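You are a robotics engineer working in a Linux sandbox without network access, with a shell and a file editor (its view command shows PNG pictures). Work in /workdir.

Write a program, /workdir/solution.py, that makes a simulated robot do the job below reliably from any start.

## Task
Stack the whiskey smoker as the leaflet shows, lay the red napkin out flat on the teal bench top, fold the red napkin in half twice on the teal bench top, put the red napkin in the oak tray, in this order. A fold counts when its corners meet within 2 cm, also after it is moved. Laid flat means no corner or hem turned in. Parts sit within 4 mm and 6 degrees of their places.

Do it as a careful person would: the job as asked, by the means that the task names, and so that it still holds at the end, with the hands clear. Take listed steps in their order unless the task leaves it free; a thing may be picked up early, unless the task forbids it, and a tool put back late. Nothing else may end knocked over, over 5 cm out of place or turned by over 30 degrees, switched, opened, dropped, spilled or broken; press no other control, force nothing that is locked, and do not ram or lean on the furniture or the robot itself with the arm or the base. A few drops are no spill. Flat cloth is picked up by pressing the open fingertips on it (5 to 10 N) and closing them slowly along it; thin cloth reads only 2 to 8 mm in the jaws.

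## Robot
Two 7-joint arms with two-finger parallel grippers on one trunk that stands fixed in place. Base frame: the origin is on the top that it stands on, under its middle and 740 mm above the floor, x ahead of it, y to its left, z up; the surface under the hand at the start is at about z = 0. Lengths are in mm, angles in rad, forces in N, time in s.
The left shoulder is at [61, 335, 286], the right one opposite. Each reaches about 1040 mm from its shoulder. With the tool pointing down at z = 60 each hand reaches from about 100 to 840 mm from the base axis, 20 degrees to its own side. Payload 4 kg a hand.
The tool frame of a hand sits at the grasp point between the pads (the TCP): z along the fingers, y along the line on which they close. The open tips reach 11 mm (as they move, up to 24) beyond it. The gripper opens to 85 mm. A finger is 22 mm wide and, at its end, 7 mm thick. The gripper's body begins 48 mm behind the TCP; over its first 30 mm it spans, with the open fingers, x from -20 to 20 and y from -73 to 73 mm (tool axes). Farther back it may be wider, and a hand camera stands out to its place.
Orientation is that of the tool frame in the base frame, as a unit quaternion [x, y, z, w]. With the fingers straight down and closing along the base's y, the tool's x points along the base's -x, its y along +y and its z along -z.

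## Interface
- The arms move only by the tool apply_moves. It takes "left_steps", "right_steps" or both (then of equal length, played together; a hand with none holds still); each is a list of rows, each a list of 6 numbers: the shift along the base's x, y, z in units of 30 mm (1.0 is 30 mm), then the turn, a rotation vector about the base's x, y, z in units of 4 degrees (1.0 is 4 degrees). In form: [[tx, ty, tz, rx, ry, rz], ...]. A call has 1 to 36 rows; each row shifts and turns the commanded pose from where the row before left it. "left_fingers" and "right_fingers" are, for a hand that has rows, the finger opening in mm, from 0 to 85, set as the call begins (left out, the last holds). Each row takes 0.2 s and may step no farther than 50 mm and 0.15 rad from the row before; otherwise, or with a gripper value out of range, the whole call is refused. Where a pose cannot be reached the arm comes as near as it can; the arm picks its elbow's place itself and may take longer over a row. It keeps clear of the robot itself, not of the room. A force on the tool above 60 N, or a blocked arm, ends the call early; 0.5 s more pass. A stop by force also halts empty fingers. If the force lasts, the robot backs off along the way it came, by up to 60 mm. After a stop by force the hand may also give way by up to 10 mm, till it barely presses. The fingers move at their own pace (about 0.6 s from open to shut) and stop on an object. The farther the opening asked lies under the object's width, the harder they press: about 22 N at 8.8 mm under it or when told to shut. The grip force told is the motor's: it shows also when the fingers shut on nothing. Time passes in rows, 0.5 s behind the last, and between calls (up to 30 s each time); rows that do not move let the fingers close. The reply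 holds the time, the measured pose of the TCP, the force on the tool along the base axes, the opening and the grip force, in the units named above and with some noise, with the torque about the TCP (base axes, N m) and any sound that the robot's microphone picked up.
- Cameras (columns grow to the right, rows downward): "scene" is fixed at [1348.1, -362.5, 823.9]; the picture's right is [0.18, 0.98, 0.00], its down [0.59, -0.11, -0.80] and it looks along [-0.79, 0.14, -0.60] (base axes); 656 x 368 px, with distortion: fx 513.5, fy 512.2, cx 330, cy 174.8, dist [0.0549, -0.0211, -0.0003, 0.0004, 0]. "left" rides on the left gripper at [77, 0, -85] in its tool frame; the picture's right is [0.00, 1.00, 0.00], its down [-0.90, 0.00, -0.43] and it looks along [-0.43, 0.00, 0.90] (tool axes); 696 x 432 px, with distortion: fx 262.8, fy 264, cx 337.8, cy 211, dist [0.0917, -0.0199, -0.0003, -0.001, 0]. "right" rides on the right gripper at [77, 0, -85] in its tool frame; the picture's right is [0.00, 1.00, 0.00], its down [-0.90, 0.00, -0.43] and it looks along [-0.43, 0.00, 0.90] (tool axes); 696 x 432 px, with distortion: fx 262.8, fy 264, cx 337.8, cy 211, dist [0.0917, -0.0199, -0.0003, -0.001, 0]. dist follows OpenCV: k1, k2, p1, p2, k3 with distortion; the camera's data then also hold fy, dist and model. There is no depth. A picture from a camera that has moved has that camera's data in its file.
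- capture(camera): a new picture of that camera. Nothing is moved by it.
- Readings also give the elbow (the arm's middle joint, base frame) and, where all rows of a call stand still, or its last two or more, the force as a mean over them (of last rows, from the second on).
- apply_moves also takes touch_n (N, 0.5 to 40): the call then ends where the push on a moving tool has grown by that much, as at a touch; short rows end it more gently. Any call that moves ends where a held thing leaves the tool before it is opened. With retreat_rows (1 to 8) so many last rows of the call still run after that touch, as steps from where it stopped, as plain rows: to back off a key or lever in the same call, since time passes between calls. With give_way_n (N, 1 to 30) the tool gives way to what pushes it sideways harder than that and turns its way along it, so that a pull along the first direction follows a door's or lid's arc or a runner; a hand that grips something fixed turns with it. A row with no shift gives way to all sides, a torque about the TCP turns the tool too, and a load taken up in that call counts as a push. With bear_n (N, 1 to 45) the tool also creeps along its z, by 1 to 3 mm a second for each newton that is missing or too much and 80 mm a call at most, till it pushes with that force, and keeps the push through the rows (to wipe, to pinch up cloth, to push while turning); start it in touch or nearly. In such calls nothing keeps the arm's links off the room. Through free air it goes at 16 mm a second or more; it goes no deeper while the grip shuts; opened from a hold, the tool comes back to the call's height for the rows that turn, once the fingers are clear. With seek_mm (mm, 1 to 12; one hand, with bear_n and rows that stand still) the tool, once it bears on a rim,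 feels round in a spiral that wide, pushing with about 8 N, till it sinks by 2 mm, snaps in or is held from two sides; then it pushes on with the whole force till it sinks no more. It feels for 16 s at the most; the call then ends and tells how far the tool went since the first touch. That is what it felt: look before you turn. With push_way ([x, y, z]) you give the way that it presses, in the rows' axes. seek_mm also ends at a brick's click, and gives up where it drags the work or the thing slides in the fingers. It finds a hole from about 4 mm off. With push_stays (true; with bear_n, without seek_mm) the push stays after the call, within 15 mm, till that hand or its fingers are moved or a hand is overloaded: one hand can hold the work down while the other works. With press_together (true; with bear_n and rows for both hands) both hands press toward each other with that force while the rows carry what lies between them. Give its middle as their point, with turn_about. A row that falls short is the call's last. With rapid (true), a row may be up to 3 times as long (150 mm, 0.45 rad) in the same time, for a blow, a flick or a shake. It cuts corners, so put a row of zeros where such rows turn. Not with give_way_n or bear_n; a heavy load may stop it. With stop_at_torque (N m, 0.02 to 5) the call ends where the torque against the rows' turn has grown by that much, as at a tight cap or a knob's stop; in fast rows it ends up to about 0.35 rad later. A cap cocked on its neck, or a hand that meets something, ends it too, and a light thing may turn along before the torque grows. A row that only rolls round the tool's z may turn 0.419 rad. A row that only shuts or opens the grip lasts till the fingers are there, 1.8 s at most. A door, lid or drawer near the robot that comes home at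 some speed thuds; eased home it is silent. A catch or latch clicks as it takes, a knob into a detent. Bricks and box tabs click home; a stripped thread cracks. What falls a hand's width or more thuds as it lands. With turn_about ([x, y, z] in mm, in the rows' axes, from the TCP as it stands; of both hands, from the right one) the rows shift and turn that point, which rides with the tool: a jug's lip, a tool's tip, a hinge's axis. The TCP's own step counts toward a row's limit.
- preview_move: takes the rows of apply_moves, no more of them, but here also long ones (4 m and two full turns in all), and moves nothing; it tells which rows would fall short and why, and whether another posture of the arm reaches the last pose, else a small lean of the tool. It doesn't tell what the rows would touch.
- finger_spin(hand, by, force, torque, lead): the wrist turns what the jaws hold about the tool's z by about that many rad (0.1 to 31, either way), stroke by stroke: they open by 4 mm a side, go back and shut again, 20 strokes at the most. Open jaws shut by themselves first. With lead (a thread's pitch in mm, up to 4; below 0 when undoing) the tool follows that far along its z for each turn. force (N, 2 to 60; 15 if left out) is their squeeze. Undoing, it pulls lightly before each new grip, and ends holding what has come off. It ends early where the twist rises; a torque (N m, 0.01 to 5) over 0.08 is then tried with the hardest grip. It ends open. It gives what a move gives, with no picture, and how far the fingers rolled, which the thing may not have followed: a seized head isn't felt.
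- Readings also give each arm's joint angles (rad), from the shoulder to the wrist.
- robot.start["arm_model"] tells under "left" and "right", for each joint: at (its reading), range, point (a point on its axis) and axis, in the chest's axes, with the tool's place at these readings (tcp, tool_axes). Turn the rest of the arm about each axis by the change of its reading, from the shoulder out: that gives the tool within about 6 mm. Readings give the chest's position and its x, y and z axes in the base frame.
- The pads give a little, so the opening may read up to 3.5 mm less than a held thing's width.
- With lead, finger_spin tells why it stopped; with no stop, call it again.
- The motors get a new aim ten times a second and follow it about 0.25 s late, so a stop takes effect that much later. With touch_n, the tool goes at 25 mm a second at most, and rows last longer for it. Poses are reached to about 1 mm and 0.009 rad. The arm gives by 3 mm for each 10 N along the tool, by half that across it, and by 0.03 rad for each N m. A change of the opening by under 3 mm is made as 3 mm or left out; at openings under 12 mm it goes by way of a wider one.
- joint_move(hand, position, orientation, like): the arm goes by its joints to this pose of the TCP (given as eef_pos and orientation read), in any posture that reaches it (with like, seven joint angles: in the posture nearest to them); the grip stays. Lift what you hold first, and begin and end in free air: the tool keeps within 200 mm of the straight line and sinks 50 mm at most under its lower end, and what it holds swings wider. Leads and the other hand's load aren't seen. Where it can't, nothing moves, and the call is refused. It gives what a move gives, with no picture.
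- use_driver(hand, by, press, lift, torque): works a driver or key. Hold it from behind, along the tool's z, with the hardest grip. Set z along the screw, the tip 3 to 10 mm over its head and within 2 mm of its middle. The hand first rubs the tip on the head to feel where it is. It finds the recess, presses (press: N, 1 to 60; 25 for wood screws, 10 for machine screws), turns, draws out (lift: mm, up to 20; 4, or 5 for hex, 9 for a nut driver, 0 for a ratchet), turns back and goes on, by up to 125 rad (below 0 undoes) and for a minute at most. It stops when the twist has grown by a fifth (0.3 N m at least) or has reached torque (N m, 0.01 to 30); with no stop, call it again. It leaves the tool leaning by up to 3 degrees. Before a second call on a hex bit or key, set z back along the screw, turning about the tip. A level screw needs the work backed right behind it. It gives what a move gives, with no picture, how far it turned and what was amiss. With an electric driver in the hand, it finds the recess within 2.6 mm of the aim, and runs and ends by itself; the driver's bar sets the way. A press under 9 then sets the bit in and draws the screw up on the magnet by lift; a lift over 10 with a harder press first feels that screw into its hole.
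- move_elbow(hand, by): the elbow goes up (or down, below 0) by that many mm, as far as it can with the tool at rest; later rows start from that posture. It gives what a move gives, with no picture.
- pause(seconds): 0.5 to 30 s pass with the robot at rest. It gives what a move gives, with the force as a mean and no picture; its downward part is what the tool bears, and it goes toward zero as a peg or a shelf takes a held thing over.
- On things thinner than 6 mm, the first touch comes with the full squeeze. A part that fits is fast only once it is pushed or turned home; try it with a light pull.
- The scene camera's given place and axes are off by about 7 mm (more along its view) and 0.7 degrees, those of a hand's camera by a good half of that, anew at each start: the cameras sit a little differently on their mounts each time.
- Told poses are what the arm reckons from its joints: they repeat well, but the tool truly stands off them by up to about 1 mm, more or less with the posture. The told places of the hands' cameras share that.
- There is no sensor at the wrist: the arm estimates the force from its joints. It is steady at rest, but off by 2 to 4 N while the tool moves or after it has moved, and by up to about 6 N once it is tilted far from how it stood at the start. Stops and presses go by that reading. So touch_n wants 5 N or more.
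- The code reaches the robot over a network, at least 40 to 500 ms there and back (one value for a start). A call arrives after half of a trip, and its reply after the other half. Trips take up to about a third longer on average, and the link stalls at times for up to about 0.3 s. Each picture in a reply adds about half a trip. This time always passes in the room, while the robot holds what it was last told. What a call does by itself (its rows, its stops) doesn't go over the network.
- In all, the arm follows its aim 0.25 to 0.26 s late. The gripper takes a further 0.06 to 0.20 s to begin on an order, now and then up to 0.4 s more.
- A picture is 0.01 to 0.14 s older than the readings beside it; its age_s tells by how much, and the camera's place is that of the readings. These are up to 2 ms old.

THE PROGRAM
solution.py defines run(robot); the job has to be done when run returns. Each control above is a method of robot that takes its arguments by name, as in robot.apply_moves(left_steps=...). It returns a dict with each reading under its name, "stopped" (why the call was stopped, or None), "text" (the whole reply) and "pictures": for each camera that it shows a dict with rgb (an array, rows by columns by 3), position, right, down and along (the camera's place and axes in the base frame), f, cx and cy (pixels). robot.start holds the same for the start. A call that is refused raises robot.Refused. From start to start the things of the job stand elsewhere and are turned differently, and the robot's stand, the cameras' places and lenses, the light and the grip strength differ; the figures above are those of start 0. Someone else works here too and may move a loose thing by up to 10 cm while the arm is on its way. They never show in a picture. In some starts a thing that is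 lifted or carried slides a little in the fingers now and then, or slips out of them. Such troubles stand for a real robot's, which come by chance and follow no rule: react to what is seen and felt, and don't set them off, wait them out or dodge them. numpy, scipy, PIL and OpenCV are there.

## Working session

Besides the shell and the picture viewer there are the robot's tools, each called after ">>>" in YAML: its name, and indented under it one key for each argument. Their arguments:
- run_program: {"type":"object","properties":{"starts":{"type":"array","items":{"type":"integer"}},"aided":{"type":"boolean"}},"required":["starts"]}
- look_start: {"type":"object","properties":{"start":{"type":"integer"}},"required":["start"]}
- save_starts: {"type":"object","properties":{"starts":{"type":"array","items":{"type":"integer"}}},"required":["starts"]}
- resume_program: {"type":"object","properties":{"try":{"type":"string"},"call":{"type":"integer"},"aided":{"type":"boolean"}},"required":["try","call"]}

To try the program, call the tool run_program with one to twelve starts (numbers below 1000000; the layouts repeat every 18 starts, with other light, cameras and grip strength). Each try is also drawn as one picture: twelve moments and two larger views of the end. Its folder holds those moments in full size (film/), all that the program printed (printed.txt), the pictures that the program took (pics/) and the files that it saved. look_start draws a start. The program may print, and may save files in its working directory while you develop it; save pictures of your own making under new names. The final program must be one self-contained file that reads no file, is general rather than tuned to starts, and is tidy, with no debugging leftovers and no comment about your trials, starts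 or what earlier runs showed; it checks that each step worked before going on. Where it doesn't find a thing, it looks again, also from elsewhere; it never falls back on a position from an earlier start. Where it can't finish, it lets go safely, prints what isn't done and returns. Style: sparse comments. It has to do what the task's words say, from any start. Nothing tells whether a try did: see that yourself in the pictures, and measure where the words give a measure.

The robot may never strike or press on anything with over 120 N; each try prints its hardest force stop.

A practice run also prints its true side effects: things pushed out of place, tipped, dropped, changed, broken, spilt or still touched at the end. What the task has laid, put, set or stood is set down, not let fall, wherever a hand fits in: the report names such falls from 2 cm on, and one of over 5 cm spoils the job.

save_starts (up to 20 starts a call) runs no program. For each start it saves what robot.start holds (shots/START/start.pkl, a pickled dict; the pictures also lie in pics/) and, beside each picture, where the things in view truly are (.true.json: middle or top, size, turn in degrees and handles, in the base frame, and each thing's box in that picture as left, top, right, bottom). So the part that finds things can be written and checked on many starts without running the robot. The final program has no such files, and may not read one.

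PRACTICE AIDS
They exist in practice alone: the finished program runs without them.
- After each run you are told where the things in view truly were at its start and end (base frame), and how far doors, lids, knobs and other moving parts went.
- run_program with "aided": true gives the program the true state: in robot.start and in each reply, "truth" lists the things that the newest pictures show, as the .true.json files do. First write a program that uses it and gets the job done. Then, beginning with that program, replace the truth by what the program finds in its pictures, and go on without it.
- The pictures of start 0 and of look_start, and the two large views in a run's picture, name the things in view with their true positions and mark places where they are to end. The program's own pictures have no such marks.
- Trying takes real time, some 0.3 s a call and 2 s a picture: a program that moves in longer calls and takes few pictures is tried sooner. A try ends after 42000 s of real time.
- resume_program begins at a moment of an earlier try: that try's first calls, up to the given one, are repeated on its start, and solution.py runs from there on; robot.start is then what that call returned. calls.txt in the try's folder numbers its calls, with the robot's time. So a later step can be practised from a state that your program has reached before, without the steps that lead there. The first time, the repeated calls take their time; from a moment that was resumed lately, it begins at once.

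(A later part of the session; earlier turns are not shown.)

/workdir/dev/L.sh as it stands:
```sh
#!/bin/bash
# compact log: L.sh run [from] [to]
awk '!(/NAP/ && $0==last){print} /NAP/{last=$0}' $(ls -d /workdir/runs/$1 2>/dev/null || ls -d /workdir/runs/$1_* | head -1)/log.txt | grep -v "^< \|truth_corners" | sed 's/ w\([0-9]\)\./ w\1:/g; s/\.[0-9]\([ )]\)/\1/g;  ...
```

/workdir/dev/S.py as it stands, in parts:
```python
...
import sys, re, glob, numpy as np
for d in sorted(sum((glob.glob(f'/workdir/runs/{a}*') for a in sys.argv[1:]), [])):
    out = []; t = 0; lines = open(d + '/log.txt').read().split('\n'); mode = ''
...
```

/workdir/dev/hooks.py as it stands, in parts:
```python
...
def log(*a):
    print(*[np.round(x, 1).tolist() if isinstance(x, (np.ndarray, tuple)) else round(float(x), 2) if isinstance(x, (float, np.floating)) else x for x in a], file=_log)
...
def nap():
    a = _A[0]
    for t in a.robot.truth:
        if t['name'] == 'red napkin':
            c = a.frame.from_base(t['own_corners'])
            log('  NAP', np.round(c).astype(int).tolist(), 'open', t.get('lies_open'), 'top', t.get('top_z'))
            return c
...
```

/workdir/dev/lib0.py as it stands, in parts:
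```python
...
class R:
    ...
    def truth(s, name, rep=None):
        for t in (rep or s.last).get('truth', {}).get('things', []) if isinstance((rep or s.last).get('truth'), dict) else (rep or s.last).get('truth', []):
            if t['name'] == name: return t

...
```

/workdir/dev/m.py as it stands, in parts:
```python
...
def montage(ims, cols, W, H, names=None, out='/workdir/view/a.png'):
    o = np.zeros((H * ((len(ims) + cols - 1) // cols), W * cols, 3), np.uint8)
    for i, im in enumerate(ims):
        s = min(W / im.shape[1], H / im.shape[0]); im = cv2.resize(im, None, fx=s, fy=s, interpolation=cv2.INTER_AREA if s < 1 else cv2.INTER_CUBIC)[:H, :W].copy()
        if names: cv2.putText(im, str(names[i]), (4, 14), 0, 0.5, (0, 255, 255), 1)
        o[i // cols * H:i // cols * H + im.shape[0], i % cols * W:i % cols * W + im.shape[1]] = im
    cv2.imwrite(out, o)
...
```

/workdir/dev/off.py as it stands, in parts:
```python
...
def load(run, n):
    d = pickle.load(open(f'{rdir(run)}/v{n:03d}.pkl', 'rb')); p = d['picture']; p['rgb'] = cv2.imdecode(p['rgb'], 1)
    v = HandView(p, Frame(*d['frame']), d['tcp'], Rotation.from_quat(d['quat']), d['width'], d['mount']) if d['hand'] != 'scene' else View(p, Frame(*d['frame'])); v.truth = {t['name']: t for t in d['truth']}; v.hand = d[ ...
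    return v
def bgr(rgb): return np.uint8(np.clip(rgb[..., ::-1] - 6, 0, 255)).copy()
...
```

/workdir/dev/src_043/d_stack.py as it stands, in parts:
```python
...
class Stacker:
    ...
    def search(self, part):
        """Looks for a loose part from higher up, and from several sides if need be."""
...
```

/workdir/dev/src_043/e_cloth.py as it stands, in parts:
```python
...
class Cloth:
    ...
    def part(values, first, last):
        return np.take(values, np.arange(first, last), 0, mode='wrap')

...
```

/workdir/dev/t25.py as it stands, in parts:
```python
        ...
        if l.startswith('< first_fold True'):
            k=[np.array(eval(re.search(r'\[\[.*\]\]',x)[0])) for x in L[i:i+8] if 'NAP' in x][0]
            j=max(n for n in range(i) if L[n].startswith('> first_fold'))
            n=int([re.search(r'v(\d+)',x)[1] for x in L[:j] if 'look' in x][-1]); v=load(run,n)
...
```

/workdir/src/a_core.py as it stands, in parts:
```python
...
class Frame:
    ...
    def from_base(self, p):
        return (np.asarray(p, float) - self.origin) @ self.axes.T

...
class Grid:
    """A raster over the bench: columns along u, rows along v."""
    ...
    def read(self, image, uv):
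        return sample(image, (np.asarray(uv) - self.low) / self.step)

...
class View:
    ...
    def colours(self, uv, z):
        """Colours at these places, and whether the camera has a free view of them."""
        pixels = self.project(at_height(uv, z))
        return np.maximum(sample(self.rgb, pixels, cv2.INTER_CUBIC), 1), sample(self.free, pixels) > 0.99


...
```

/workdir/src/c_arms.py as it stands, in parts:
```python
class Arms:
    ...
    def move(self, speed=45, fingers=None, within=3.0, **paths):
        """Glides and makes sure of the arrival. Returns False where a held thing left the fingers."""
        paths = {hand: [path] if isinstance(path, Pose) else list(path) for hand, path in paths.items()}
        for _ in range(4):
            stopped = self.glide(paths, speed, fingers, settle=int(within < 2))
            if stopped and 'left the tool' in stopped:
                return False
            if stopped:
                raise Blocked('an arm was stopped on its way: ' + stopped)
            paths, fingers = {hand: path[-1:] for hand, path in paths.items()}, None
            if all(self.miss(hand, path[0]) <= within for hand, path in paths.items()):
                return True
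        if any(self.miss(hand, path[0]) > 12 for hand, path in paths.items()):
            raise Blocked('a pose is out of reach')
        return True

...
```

```bash
cd /workdir; python3 dev/S.py 046; for d in runs/046_*; do echo $d; grep -E "^(VARIANT|RES (drop_hems|grip_hems))" $d/log.txt | sed 's/, / /g; s/RES //' | cut -c1-130; done
```

```text
046s38 S158 | v25:31 v28:97 smooth v29:98 v32:97 smooth v33:97 [6 85 0 1] F1 !slip#158 v34:49(4,5) F2 v48:26(30) stow v56:24(12)x =False@402 | v57:24 FAILED the napkin was not foun@408 end 408
046s39 S171 | v28:31 v31:97 smooth v32:97 v35:98 smooth v36:98 [1 115 1 1] F1 v37:49(5,8) F2 v53:28(22) stow v61:26(21)x =False@416 | v62:26 v63:26 trail v65:22 v68:45 v71:32 FAILED dev time limit@576 end 576
046s40 S195 | v27:31 v30:97 smooth v31:98 v35:98 v36:98 [1 115 1 1] F1 v37:50(1,8) F2 xseco v43:50(329) F2 v59:27(20) stow v67:24(21)x =False@477 | v68:24 v69:24 trail v71:30 FAILED dev time limit@554 end 554
046s41 S146 | v25:31 v28:96 xtake v30:96 v34:99 smooth v35:99 v38:99 smooth smooth smooth v39:100 [6 115 0 1] F1 v40:53(3,15) F2 v54:24(18) stow v62:25(18)x =False@476 | v63:25 v64:25 trail !slip#272 v66:25 v67:25 trail v69:18 trail FAILED dev time limit@566 end 566
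046s42 S155 | v25:31 v28:97 v31:98 smooth v32:98 [6 115 0 1] F1 v33:50(7,12) F2 v47:26(27) stow v55:26(160)x =False@378 | v56:26 v57:26 trail v59:23 v62:33 v65:53 v68:42 !slip#313 FAILED dev time limit@575 end 575
046s43 S157 | v28:31 v31:96 smooth v32:96 [6 115 0 1] F1 v33:48(20,34) F2 v47:26(106) stow v55:28(257)x =False@311 | v56:28 v57:28 trail v59:27 !slip#235 v62:20 v65:18 trail v67:37 v70:63 v73:97 !slip#330 v76:26 FAILED dev time limit@555 end 555
046s44 S176 | v25:31 v28:96 smooth v29:98 v32:98 smooth v33:98 [1 115 1 1] F1 !slip#156 v34:49(9,11) F2 v50:25(24) stow v58:24(15)x =False@457 | v59:24 v60:24 trail xtake v64:25 v65:25 trail v67:21 FAILED dev time limit@606 end 606
046s45 S148 | v25:31 v28:97 smooth v29:97 !slip#124 !slip#132 v32:75 v35:99 smooth v36:99 [6 115 0 1] F1 v37:49(6,13) F2 v51:28(25) stow v59:24(20)x =False@397 | v60:24 FAILED the napkin was not foun@402 end 402
046s46 S160 | v27:31 v30:90 v33:92 v36:97 [1 115 0 0] F1 v37:49(5,5) F2 v51:26(14) stow v58:26(15) =True@413 | v59:26 v60:26 trail v62:28 !slip#257 v65:28 v68:71 FAILED dev time limit@567 end 567
046s47 S162 | v25:31 v28:97 smooth v29:97 !slip#130 v32:98 smooth v33:98 [6 85 1 1] F1 v34:50(10,13) F2 v50:25(18) stow v58:33(242)x =False@388 | v59:33 v60:33 trail xtake v64:34 v65:34 trail v67:24 !slip#291 v70:37 v73:79 !slip#336 FAILED dev time limit@582 end 582
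046s48 S225 | v31:31 v34:97 smooth v35:98 v36:98 !slip#159 v39:98 [1 85 1 1] F1 v40:51(16,24) F2 v56:26(134) stow v64:26(178)x =False@474 | v65:26 v66:26 trail v68:24 FAILED dev time limit@552 end 552
046s49 S163 | v25:31 v28:97 smooth v29:98 [1 115 1 1] F1 v30:49(10,15) F2 v46:26(195) stow v54:27(248)x =False@330 | v55:27 v56:27 trail v58:28 v61:49 !slip#249 v64:23 v68:67 v71:94 v74:99 [1 85 0 0] F1 v75:49(11,40) F2 xseco v79:49(341) F2 xseco v83:48(340) F2 xseco =False@678 | FAILED dev time limit@678 end 678
runs/046_start38
VARIANT 11 6 85 0 1
grip_hems [[-150 205 5] [177 202 -6] [176 206 -7] [-147 209 8]] top 12.0 max 327 s 35
drop_hems [[186 209 11] [179 203 -6] [182 207 -5] [170 213 21]] top 25.0 max 30 s 46
grip_hems [[195 208 10] [180 203 6] [182 208 8] [197 210 10]] top 19.0 max 19 s 49
drop_hems [[419 66 12] [413 61 7] [412 66 7] [423 66 12]] top 38.0 max 13 s 55
runs/046_start39
VARIANT 16 1 115 1 1
grip_hems [[-151 204 6] [174 193 -14] [179 199 -12] [-144 207 9]] top 18.0 max 331 s 38
drop_hems [[188 215 -9] [173 199 -6] [177 199 -5] [185 217 -10]] top 17.0 max 22 s 51
grip_hems [[188 220 15] [172 201 6] [176 203 7] [186 219 14]] top 17.0 max 26 s 54
drop_hems [[415 85 9] [407 67 7] [408 69 7] [417 86 8]] top 38.0 max 22 s 60
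runs/046_start40
VARIANT 12 1 115 1 1
grip_hems [[-148 194 2] [177 200 -9] [182 204 -4] [-147 203 7]] top 10.0 max 330 s 38
drop_hems [[-147 201 -4] [176 201 -8] [180 204 -2] [-149 203 -5]] top 6.0 max 330 s 42
grip_hems [[-147 202 7] [176 201 -8] [180 204 -2] [-149 206 10]] top 17.0 max 329 s 44
drop_hems [[179 209 2] [174 196 -13] [180 204 -8] [177 209 2]] top 14.0 max 20 s 57
grip_hems [[177 212 11] [171 193 3] [182 206 8] [174 210 10]] top 14.0 max 22 s 60
drop_hems [[416 68 25] [416 56 7] [423 63 21] [417 65 23]] top 28.0 max 22 s 66
runs/046_start41
VARIANT 7 6 115 0 1
grip_hems [[177 203 0] [175 200 0] [-151 199 6] [-148 205 10]] top 13.0 max 328 s 41
drop_hems [[173 205 -3] [173 202 -3] [178 205 12] [165 214 2]] top 29.0 max 19 s 52
grip_hems [[173 205 8] [173 202 6] [178 206 9] [163 215 11]] top 28.0 max 18 s 55
drop_hems [[411 61 8] [412 60 7] [417 60 12] [401 70 10]] top 33.0 max 19 s 61
runs/046_start42
VARIANT 7 6 115 0 1
grip_hems [[-146 203 6] [180 195 0] [185 204 -4] [-139 206 8]] top 16.0 max 332 s 34
drop_hems [[190 218 -5] [182 192 0] [187 199 0] [181 217 -5]] top 19.0 max 27 s 45
grip_hems [[190 219 15] [182 192 1] [188 200 7] [182 218 13]] top 18.0 max 31 s 48
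drop_hems [[416 80 8] [290 -19 7] [414 60 7] [409 80 7]] top 60.0 max 160 s 54
runs/046_start43
VARIANT 7 6 115 0 1
grip_hems [[-136 211 12] [182 193 1] [169 191 -31] [-151 204 6]] top 17.0 max 333 s 34
drop_hems [[140 99 2] [180 193 1] [169 189 -31] [171 200 13]] top 26.0 max 106 s 45
grip_hems [[141 100 2] [180 192 1] [169 189 -32] [173 202 7]] top 26.0 max 107 s 48
drop_hems [[177 6 1] [148 31 1] [177 43 14] [404 55 12]] top 63.0 max 258 s 54
runs/046_start44
VARIANT 16 1 115 1 1
grip_hems [[-153 200 6] [170 194 -13] [180 200 -13] [-149 208 11]] top 15.0 max 334 s 35
drop_hems [[188 203 1] [168 200 -10] [175 202 -9] [186 211 2]] top 17.0 max 24 s 48
grip_hems [[189 204 9] [169 201 6] [178 204 8] [187 210 11]] top 17.0 max 21 s 51
drop_hems [[422 68 11] [411 67 7] [417 70 7] [424 74 11]] top 37.0 max 15 s 57
runs/046_start45
VARIANT 7 6 115 0 1
grip_hems [[-153 206 6] [174 190 -14] [178 203 -11] [-149 208 8]] top 13.0 max 331 s 38
drop_hems [[197 210 -2] [173 201 -6] [176 203 -6] [193 212 -8]] top 16.0 max 26 s 49
grip_hems [[196 210 11] [172 200 4] [175 202 6] [194 212 11]] top 16.0 max 28 s 52
drop_hems [[414 72 10] [399 59 7] [398 63 7] [414 73 7]] top 38.0 max 21 s 58
runs/046_start46
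VARIANT 13 1 115 0 0
grip_hems [[-145 202 7] [174 201 -7] [176 206 -5] [-143 204 9]] top 20.0 max 322 s 38
drop_hems [[169 209 6] [174 201 -5] [176 206 -2] [173 206 6]] top 15.0 max 15 s 49
grip_hems [[169 210 11] [175 202 7] [177 206 9] [174 206 9]] top 15.0 max 11 s 52
runs/046_start47
VARIANT 2 6 85 1 1
grip_hems [[-144 202 6] [182 182 1] [192 181 1] [-134 204 9]] top 14.0 max 337 s 35
drop_hems [[186 195 14] [177 186 1] [185 188 2] [179 198 12]] top 22.0 max 18 s 48
grip_hems [[187 199 6] [178 187 0] [185 189 0] [179 201 6]] top 22.0 max 16 s 51
drop_hems [[410 66 7] [168 47 12] [184 57 11] [403 70 7]] top 56.0 max 243 s 57
runs/046_start48
VARIANT 8 1 85 1 1
grip_hems [[-149 200 7] [172 190 -11] [192 184 1] [-135 205 11]] top 15.0 max 341 s 41
drop_hems [[189 200 -7] [169 191 -11] [187 189 1] [99 101 2]] top 20.0 max 134 s 54
grip_hems [[192 203 8] [166 189 1] [188 190 4] [99 101 2]] top 20.0 max 138 s 57
drop_hems [[428 48 19] [420 44 7] [434 32 11] [296 -72 9]] top 50.0 max 178 s 63
runs/046_start49
VARIANT 12 1 115 1 1
grip_hems [[-143 209 11] [176 204 -11] [181 195 -15] [-142 194 0]] top 14.0 max 325 s 31
drop_hems [[175 210 -14] [171 209 -13] [176 203 -17] [40 71 14]] top 23.0 max 195 s 44
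grip_hems [[176 219 15] [171 214 12] [176 208 11] [40 71 14]] top 23.0 max 200 s 47
drop_hems [[424 72 11] [421 70 10] [427 66 7] [247 -103 7]] top 42.0 max 249 s 53
VARIANT 17 1 85 0 0
grip_hems [[173 207 -6] [-160 182 1] [-145 201 -31] [181 199 -8]] top 16.0 max 341 s 76
drop_hems [[173 207 -6] [-160 182 1] [-145 201 -31] [181 199 -8]] top 16.0 max 341 s 78
grip_hems [[173 207 -6] [-159 183 1] [-145 201 -30] [181 199 -8]] top 16.0 max 341 s 80
drop_hems [[173 207 -6] [-159 183 1] [-145 201 -30] [181 199 -8]] top 16.0 max 341 s 82
grip_hems [[173 207 -6] [-159 183 1] [-145 201 -30] [181 199 -8]] top 16.0 max 341 s 84
drop_hems [[173 207 -6] [-159 183 1] [-145 201 -30] [181 199 -8]] top 16.0 max 341 s 86
```

```bash
cd /workdir/dev; python3 sq.py 046 2 5
```

```text
15
```

View /workdir/view/a.png

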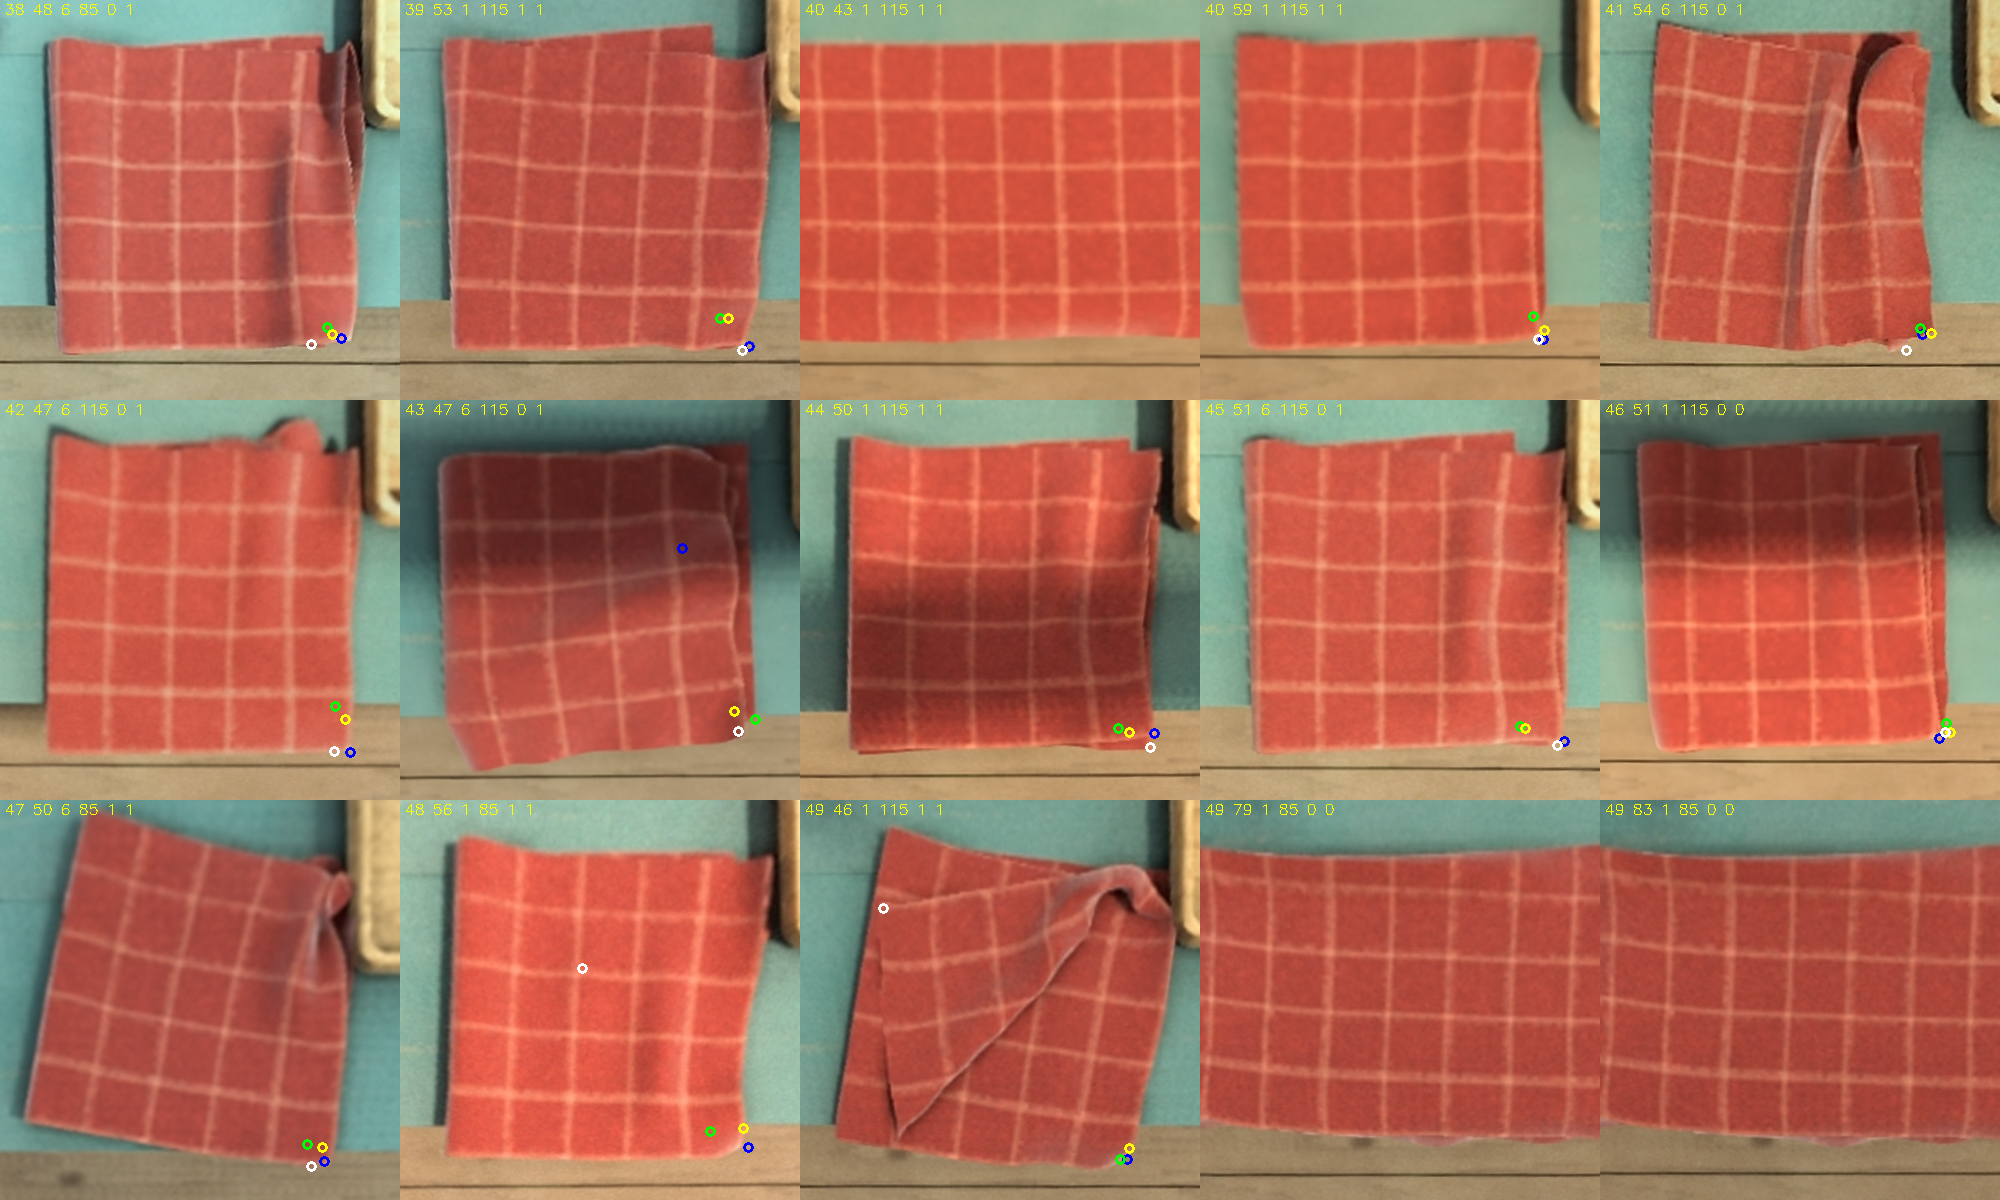

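```bash
cd /workdir/dev; cat > tr.py <<'P'
"""tr.py run : views of the tray after stowing"""
from off import *
import re
ims=[];names=[]; cols=int(sys.argv[2]) if len(sys.argv)>2 else 4
for d in sorted(glob.glob('/workdir/runs/%s*'%sys.argv[1])):
    run=d.split('/')[-1]; mode=0; var=''
    for line in open(d+'/log.txt'):
        if line.startswith('VARIANT'): var=' '.join(line.split()[2:])
        if line.startswith('> in_tray'): mode=1
        m=re.match(r'\s*cloth v(\d+)',line)
        if m and mode:
            mode=0; v=load(run,int(m[1])); k=v.frame.from_base(v.truth['red napkin']['own_corners']); c=np.array([318,-30])
            g=Grid(c-150,c+150,0.75)
            im=bgr(v.colours(g.uv,10)[0])
            for i,p in enumerate(k): cv2.circle(im,tuple(np.int32((p[:2]-g.low)/g.step).tolist()),4,[(255,0,0),(0,255,0),(0,255,255),(255,255,255)][i],2)
            ims.append(im); names.append('%s %s %s'%(run[-2:],m[1].lstrip('0'),var))
montage(ims,cols,ims[0].shape[1],ims[0].shape[0],names); print(len(ims))
P
python3 tr.py 046 4
```

```text
12
```

View /workdir/view/a.png

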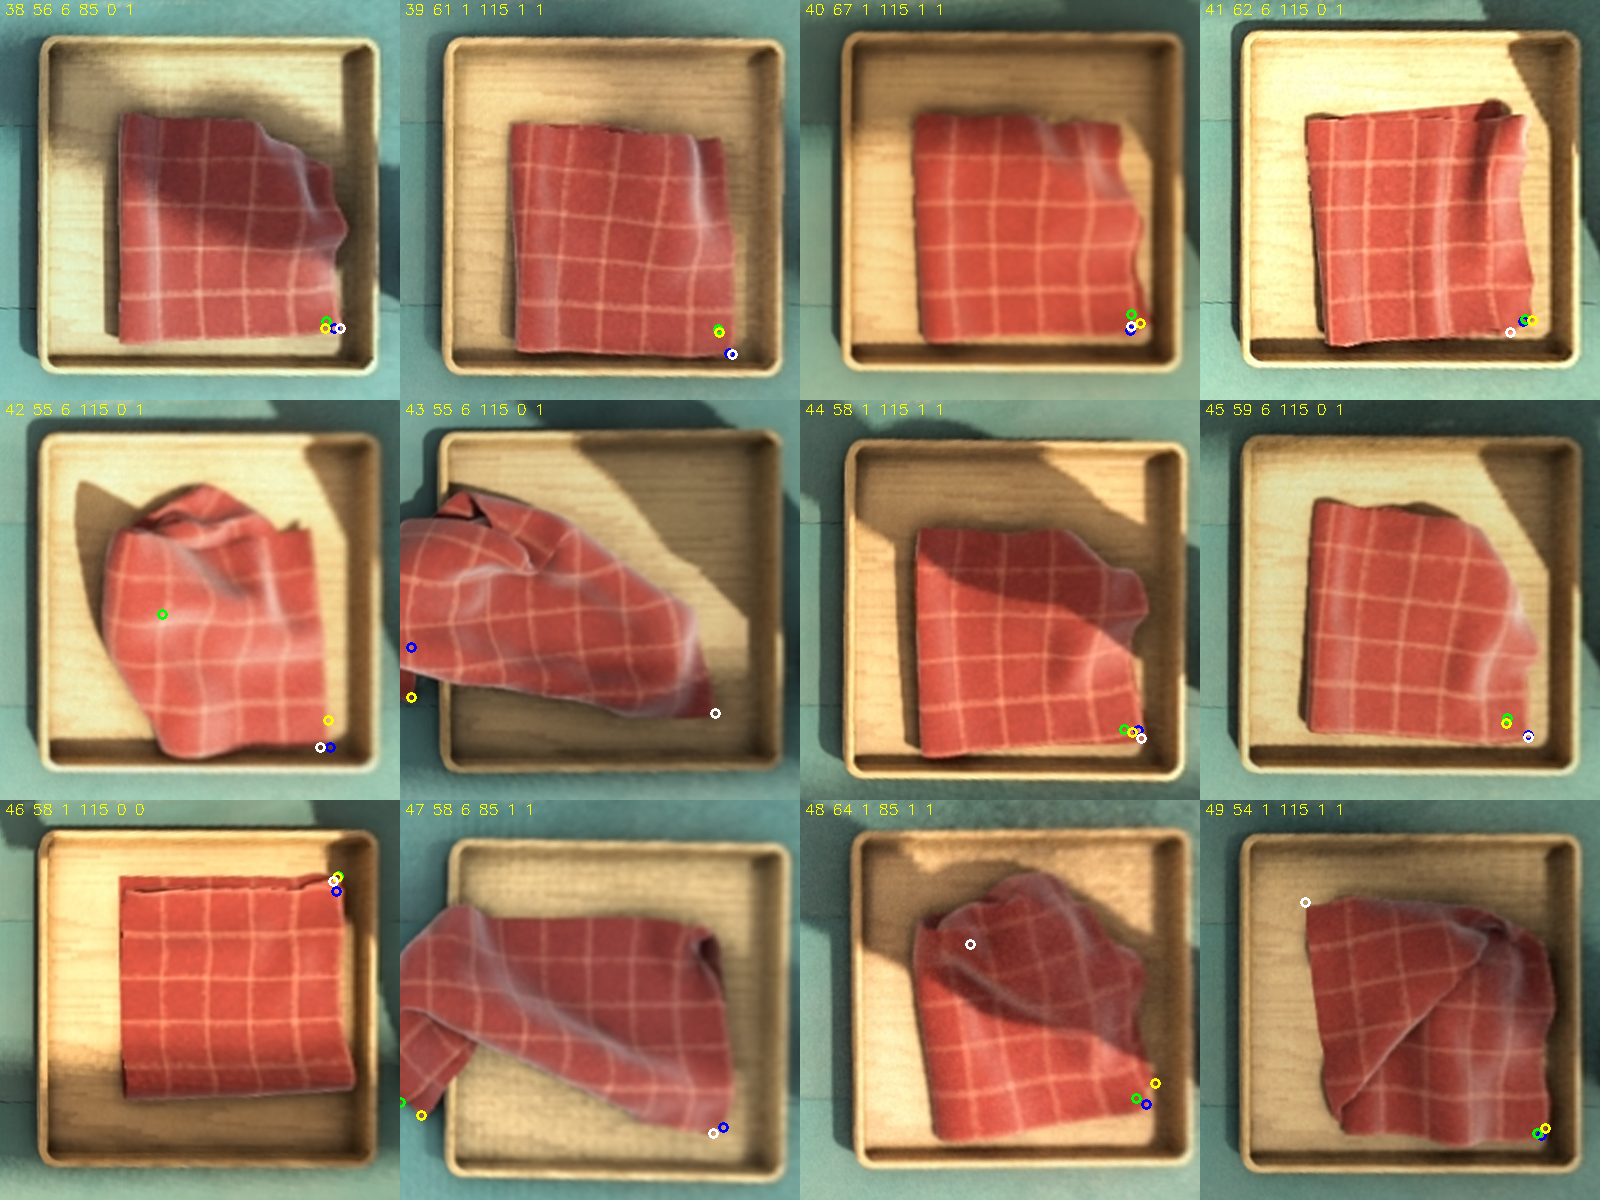

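```bash
cd /workdir/dev; cat > fl.py <<'P'
"""fl.py run : flat napkin before and strip after the first fold, with true corners"""
from off import *
import re
ims=[];names=[]; cols=int(sys.argv[2]) if len(sys.argv)>2 else 7
for d in sorted(glob.glob('/workdir/runs/%s*'%sys.argv[1])):
    run=d.split('/')[-1]; mode=0; last=None
    for line in open(d+'/log.txt'):
        m=re.match(r'\s*look (\w+) v(\d+) overview',line)
        if m: last=int(m[2])
        if line.startswith('< first_fold'): mode=1
        m=re.match(r'\s*look (\w+) v(\d+) inspect',line)
        if m and mode:
            mode=0; part=[]
            for n,g in ((last,Grid((-215,-200),(205,220),1.2)),(int(m[2]),Grid((-195,10),(225,238),1.2))):
                v=load(run,n); k=v.frame.from_base(v.truth['red napkin']['own_corners']); im=bgr(v.colours(g.uv,3)[0])
                for i,p in enumerate(k): cv2.circle(im,tuple(np.int32((p[:2]-g.low)/g.step).tolist()),3,[(255,0,0),(0,255,0),(0,255,255),(255,255,255)][i],2)
                part.append(im); print(run[-2:],n,np.round(k).astype(int).tolist(),end=' ')
            print(); ims.append(np.vstack(part)); names.append('%s %s'%(run[-2:],last))
montage(ims,cols,ims[0].shape[1],ims[0].shape[0],names)
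P
python3 fl.py 046 5 | sed 's/, / /g'
```

```text
38 33 [[-181 -190 1] [141 -174 11] [126 154 1] [-201 123 1]] 38 34 [[-154 199 -10] [177 202 -6] [175 205 -8] [-149 201 -12]] 
39 36 [[-182 -175 1] [142 -170 10] [142 160 1] [-184 154 1]] 39 37 [[-153 202 -4] [174 193 -14] [179 200 -12] [-148 205 -4]] 
40 36 [[-180 -206 22] [120 -167 11] [93 154 1] [-235 112 1]] 40 37 [[-149 198 -12] [177 200 -9] [182 204 -4] [-148 198 -13]] 
41 39 [[134 144 1] [142 -186 5] [-180 -185 14] [-191 130 16]] 41 40 [[177 203 0] [175 200 0] [-151 200 -6] [-151 205 9]] 
42 32 [[-180 -174 1] [141 -171 10] [145 155 1] [-183 152 1]] 42 33 [[-149 201 -3] [181 194 0] [186 205 -4] [-142 204 -4]] 
43 32 [[-165 151 1] [162 144 1] [149 -176 26] [-155 -177 21]] 43 33 [[-149 208 -2] [182 193 1] [169 191 -31] [-153 194 -16]] 
44 33 [[-173 -173 1] [143 -170 9] [149 160 1] [-182 159 1]] 44 34 [[-154 198 -3] [170 194 -13] [180 200 -13] [-151 205 -8]] 
45 36 [[-174 -167 4] [147 -145 14] [138 182 1] [-190 165 1]] 45 37 [[-155 202 -7] [174 190 -14] [178 203 -11] [-149 204 -6]] 
46 36 [[-171 -169 8] [144 -173 11] [158 154 1] [-164 163 1]] 46 37 [[-150 202 -2] [174 201 -7] [176 206 -5] [-146 206 -2]] 
47 33 [[-175 -175 5] [143 -171 10] [144 154 1] [-181 152 1]] 47 34 [[-147 200 -2] [182 182 1] [192 181 1] [-134 203 -2]] 
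48 39 [[-180 -175 1] [138 -163 9] [147 158 1] [-182 156 1]] 48 40 [[-150 200 -2] [172 190 -11] [192 184 1] [-134 203 -4]] 
49 29 [[-157 156 1] [172 142 1] [144 -178 26] [-158 -169 18]] 49 30 [[-155 206 -6] [176 204 -11] [180 195 -15] [-147 195 -14]] 
49 74 [[161 160 1] [-173 166 1] [-179 -164 3] [139 -170 7]] 49 75 [[173 207 -6] [-160 182 1] [-145 201 -31] [181 199 -8]] 
```

View /workdir/view/a.png

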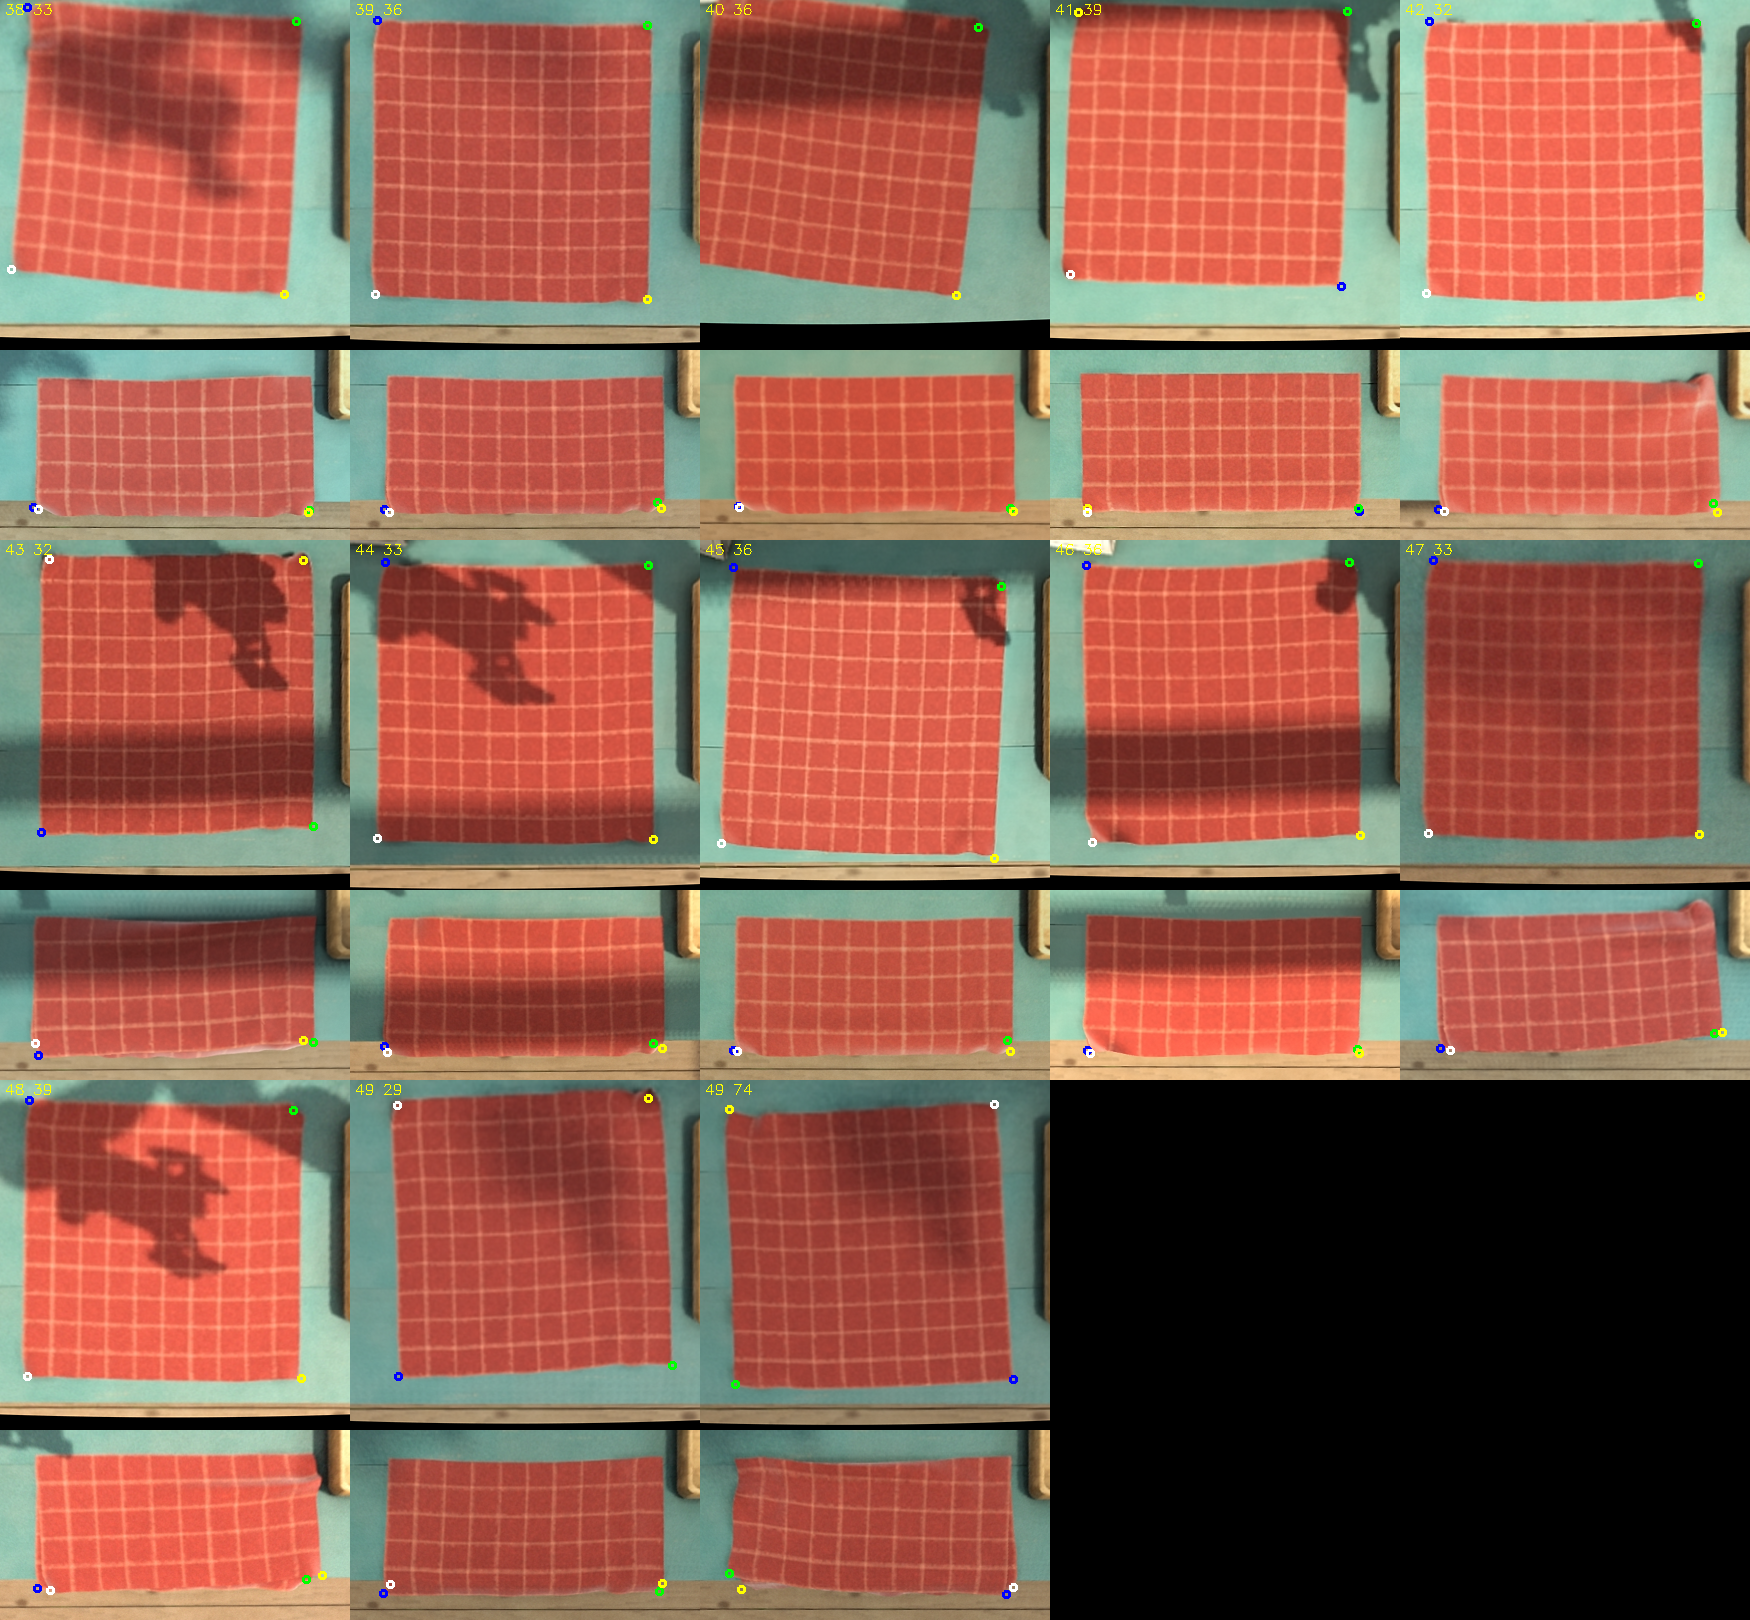

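```bash
cd /workdir/dev; cat > f1.py <<'P'
"""f1.py runs : where the first fold's pinches were, in material terms, and what came of it"""
import sys,re,glob,numpy as np
N=np.linalg.norm
for d in sorted(sum((glob.glob(f'/workdir/runs/{a}*') for a in sys.argv[1:]), [])):
    L=open(d+'/log.txt').read().split('\n'); nap=None
    for i,l in enumerate(L):
        if 'NAP' in l: nap=np.array(eval(re.search(r'\[\[.*\]\]',l)[0]),float)
        if l.startswith('> first_fold'):
            P={};W=None;slip=''
            for m in L[i+1:]:
                if m.startswith('< first_fold'): break
                if 'left the' in m: slip='slip'
                if 'bear_n' in m:
                    q=re.search(r' ([lr])\((\S+) (\S+) (\S+) h(\S+)',m); P[q[1]]=np.array(q.groups()[1:],float)
                w=re.findall(r'\) w(\S+)',m)
                if len(w)==2 and len(P)==2 and max(map(float,w))<14 and min(map(float,w))>0.6: W=w
            nxt=next((m for m in L[i+1:] if 'NAP' in m),None)
            if nxt is None or not W: continue
            res=np.array(eval(re.search(r'\[\[.*\]\]',nxt)[0]),float); out=''
            for h,s in (('r',1),('l',-1)):
                idx=np.argsort(s*nap[:,0])[:2]; b,f=idx[np.argsort(nap[idx,1])]
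                al=(nap[b]-nap[f])[:2]; al/=N(al); e=P[h][:2]-nap[f,:2]
                ln=lambda p: p[1] if p[2]>-1 else 190+np.hypot(p[1]-190,p[2]-1)
                out+=' | %s at %3.0f in %2.0f side %3.0f zb%2.0f w%s -> B%3.0f F%3.0f dv%+3.0f du%+3.0f'%(h,e@al,abs(al[0]*e[1]-al[1]*e[0]),N((nap[b]-nap[f])[:2]),nap[b,2],W[h=='r'],ln(res[b]),ln(res[f]),ln(res[f])-ln(res[b]),res[f,0]-res[b,0])
            print(d[-11:].replace('_start','s'),out,slip)
P
python3 f1.py 043 046
```

```text
043s24  | r at 160 in  7 side 326 zb 1 w2.0 -> B203 F206 dv +3 du +6 | l at 163 in  7 side 317 zb10 w2.0 -> B205 F202 dv -3 du+11 
043s24  | r at 159 in  9 side 326 zb 1 w2.0 -> B205 F205 dv +0 du+15 | l at 164 in 12 side 328 zb 9 w2.0 -> B206 F207 dv +1 du +9 
043s25  | r at 170 in  6 side 327 zb18 w1.9 -> B205 F207 dv +2 du-11 | l at 163 in  9 side 330 zb 9 w1.9 -> B199 F206 dv +8 du -2 
043s25  | r at 164 in  5 side 315 zb12 w1.9 -> B204 F204 dv -0 du -3 | l at 163 in  8 side 322 zb11 w1.9 -> B202 F209 dv +7 du -3 
043s26  | r at 159 in  7 side 319 zb14 w1.9 -> B205 F206 dv +1 du +6 | l at 169 in 11 side 331 zb10 w1.9 -> B206 F207 dv +1 du +5 
043s27  | r at 161 in 11 side 328 zb 1 w2.0 -> B203 F207 dv +3 du +5 | l at 164 in  8 side 328 zb10 w2.0 -> B206 F195 dv-11 du+10 
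043s27  | r at 164 in 17 side 324 zb 1 w2.0 -> B207 F207 dv -0 du -9 | l at 154 in  4 side 317 zb 1 w2.0 -> B203 F203 dv +0 du-14 
043s28  | r at 157 in  8 side 326 zb 1 w2.0 -> B202 F204 dv +2 du+14 | l at 165 in 11 side 329 zb10 w2.0 -> B185 F197 dv+12 du +5 
043s29  | r at 166 in  7 side 324 zb18 w2.0 -> B203 F207 dv +4 du -8 | l at 163 in  8 side 321 zb23 w2.0 -> B206 F207 dv +2 du -4 
043s29  | r at 167 in  7 side 318 zb15 w2.0 -> B203 F209 dv +6 du -5 | l at 164 in  8 side 322 zb15 w2.0 -> B201 F205 dv +4 du +0 
043s30  | r at 164 in  7 side 328 zb 1 w1.9 -> B205 F206 dv +1 du +7 | l at 167 in 10 side 328 zb10 w1.9 -> B203 F206 dv +3 du -2 
043s30  | r at 163 in  8 side 321 zb13 w1.9 -> B203 F204 dv +1 du -5 | l at 160 in  7 side 324 zb13 w1.9 -> B202 F203 dv +1 du +0 
043s31  | r at 160 in 12 side 320 zb 1 w2.1 -> B200 F204 dv +4 du +7 | l at 162 in 10 side 323 zb10 w2.1 -> B205 F200 dv -5 du+11 
043s32  | r at 164 in  4 side 328 zb 2 w2.2 -> B204 F207 dv +4 du +4 | l at 161 in 15 side 328 zb 9 w2.2 -> B205 F206 dv +2 du +5 
043s32  | r at 164 in  3 side 323 zb17 w2.2 -> B203 F205 dv +2 du+10 | l at 159 in 20 side 320 zb15 w2.2 -> B224 F192 dv-32 du+15 
043s33  | r at 165 in  8 side 327 zb21 w2.3 -> B207 F207 dv -1 du -9 | l at 164 in  7 side 324 zb21 w2.0 -> B205 F209 dv +4 du -6 
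043s33  | r at 164 in 14 side 328 zb 4 w2.0 -> B207 F207 dv +0 du -2 | l at 162 in  5 side 327 zb 9 w2.0 -> B198 F208 dv+10 du +2 
043s34  | r at 160 in  2 side 323 zb15 w2.0 -> B204 F206 dv +3 du +6 | l at 166 in  9 side 329 zb10 w2.0 -> B204 F206 dv +1 du +2 
043s34  | r at 159 in  6 side 317 zb16 w2.0 -> B201 F206 dv +4 du +3 | l at 163 in  9 side 326 zb12 w2.0 -> B203 F205 dv +2 du +3 
043s35  | r at 163 in 12 side 326 zb 1 w2.1 -> B203 F206 dv +3 du +3 | l at 159 in  4 side 317 zb17 w2.1 -> B206 F206 dv -1 du +4 
046s38  | r at 158 in 13 side 314 zb 1 w2.0 -> B204 F207 dv +3 du +5 | l at 165 in  9 side 328 zb11 w2.0 -> B204 F207 dv +4 du -2 slip
046s39  | r at 160 in  7 side 329 zb 1 w2.0 -> B203 F206 dv +3 du +5 | l at 163 in 11 side 330 zb10 w2.0 -> B205 F206 dv +1 du +5 
046s40  | r at 158 in  3 side 323 zb22 w2.1 -> B205 F206 dv +1 du +1 | l at 162 in  7 side 322 zb11 w2.1 -> B204 F205 dv +1 du +5 
046s41  | r at 157 in  6 side 315 zb14 w2.0 -> B202 F205 dv +3 du +0 | l at 163 in 12 side 330 zb 5 w2.0 -> B200 F203 dv +3 du +2 
046s42  | r at 158 in 10 side 326 zb 1 w2.0 -> B202 F205 dv +3 du +7 | l at 162 in 10 side 326 zb10 w2.0 -> B194 F206 dv+12 du +5 
046s43  | r at 161 in  5 side 328 zb21 w1.9 -> B207 F208 dv +1 du +4 | l at 158 in 10 side 320 zb26 w1.9 -> B222 F193 dv-29 du+13 
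046s44  | r at 160 in  8 side 332 zb 1 w2.0 -> B199 F207 dv +9 du +3 | l at 163 in 11 side 330 zb 9 w2.0 -> B205 F207 dv +3 du+10 slip
046s45  | r at 164 in 10 side 332 zb 4 w2.0 -> B204 F206 dv +1 du +6 | l at 170 in 10 side 327 zb14 w2.3 -> B205 F208 dv +3 du +4 
046s46  | r at 164 in  5 side 332 zb 8 w2.0 -> B202 F206 dv +4 du +4 | l at 165 in 11 side 327 zb11 w2.0 -> B204 F207 dv +3 du +2 
046s47  | r at 161 in  4 side 327 zb 5 w1.9 -> B200 F203 dv +3 du+13 | l at 160 in 11 side 325 zb10 w1.9 -> B182 F181 dv -1 du+10 
046s48  | r at 163 in  6 side 331 zb 1 w1.9 -> B200 F204 dv +3 du+16 | l at 162 in 10 side 321 zb 9 w2.3 -> B202 F184 dv-18 du+20 
046s49  | r at 162 in  8 side 325 zb18 w2.0 -> B206 F207 dv +2 du -8 | l at 161 in  8 side 321 zb26 w2.0 -> B207 F208 dv +2 du -4 
046s49  | r at 155 in  9 side 330 zb 3 w1.7 -> B224 F182 dv-42 du-15 | l at 164 in 13 side 331 zb 7 w2.0 -> B203 F208 dv +6 du -8 
```

```bash
cd /workdir; dev/L.sh 046_start47 | awk '/^> first_fold/{p=1} p{print; n++} n>14{exit}'; echo; dev/L.sh 046_start47 | awk '/^STACKED/{p=1} p{print; n++} /^> first_fold/{exit}' | cut -c1-150 | tail -62
```

```text
> first_fold
 #155 t278 l(134 -6 60 h88) w45 g0 Fz1 r(-175 -8 60 h269) w45 g0 Fz1  
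 #156 t279 l(133 -6 24 h88) w45 g0 Fz1  
 #157 t280 l(133 -6 22 h88) w45 g1 Fz8 B 
 #158 t282 r(-173 -8 25 h269) w45 g0 Fz0  
 #159 t283 r(-174 -8 22 h269) w45 g1 Fz7 B 
 #160 t284 l(131 -6 26 h88) w5:6 g8 Fz5 r(-173 -8 25 h269) w4:0 g2 Fz4  
 #161 t285 l(131 -5 26 h88) w1:9 g34 Fz4 r(-173 -8 25 h269) w1:9 g33 Fz3  
 #162 t291 l(167 58 32 h90) w1:9 g33 Fz0 r(-141 56 34 h270) w1:9 g33 Fz2  
 #163 t292 l(166 57 27 h90) w1:9 g33 Fz10 r(-141 56 25 h270) w1:9 g33 Fz6  
 #164 t293 l(168 41 24 h90) w31 g0 Fz7 r(-143 41 25 h270) w32 g1 Fz3  
 #165 t294 l(168 40 61 h90) w31 g0 Fz0 r(-142 39 61 h270) w31 g0 Fz1  
 #166 t298 l(167 49 33 h90) w0:0 g27 Fz-0 r(-141 46 33 h270) w0:0 g26 Fz-0  
 #167 t299 l(166 48 111 h90) w0:0 g26 Fz1 r(-141 47 111 h270) w0:0 g26 Fz-1  
 #168 t303 l(11 106 238 h180) w85 g0 Fz-0 r(-230 -60 329 h135) w0:0 g26 Fz0  
```

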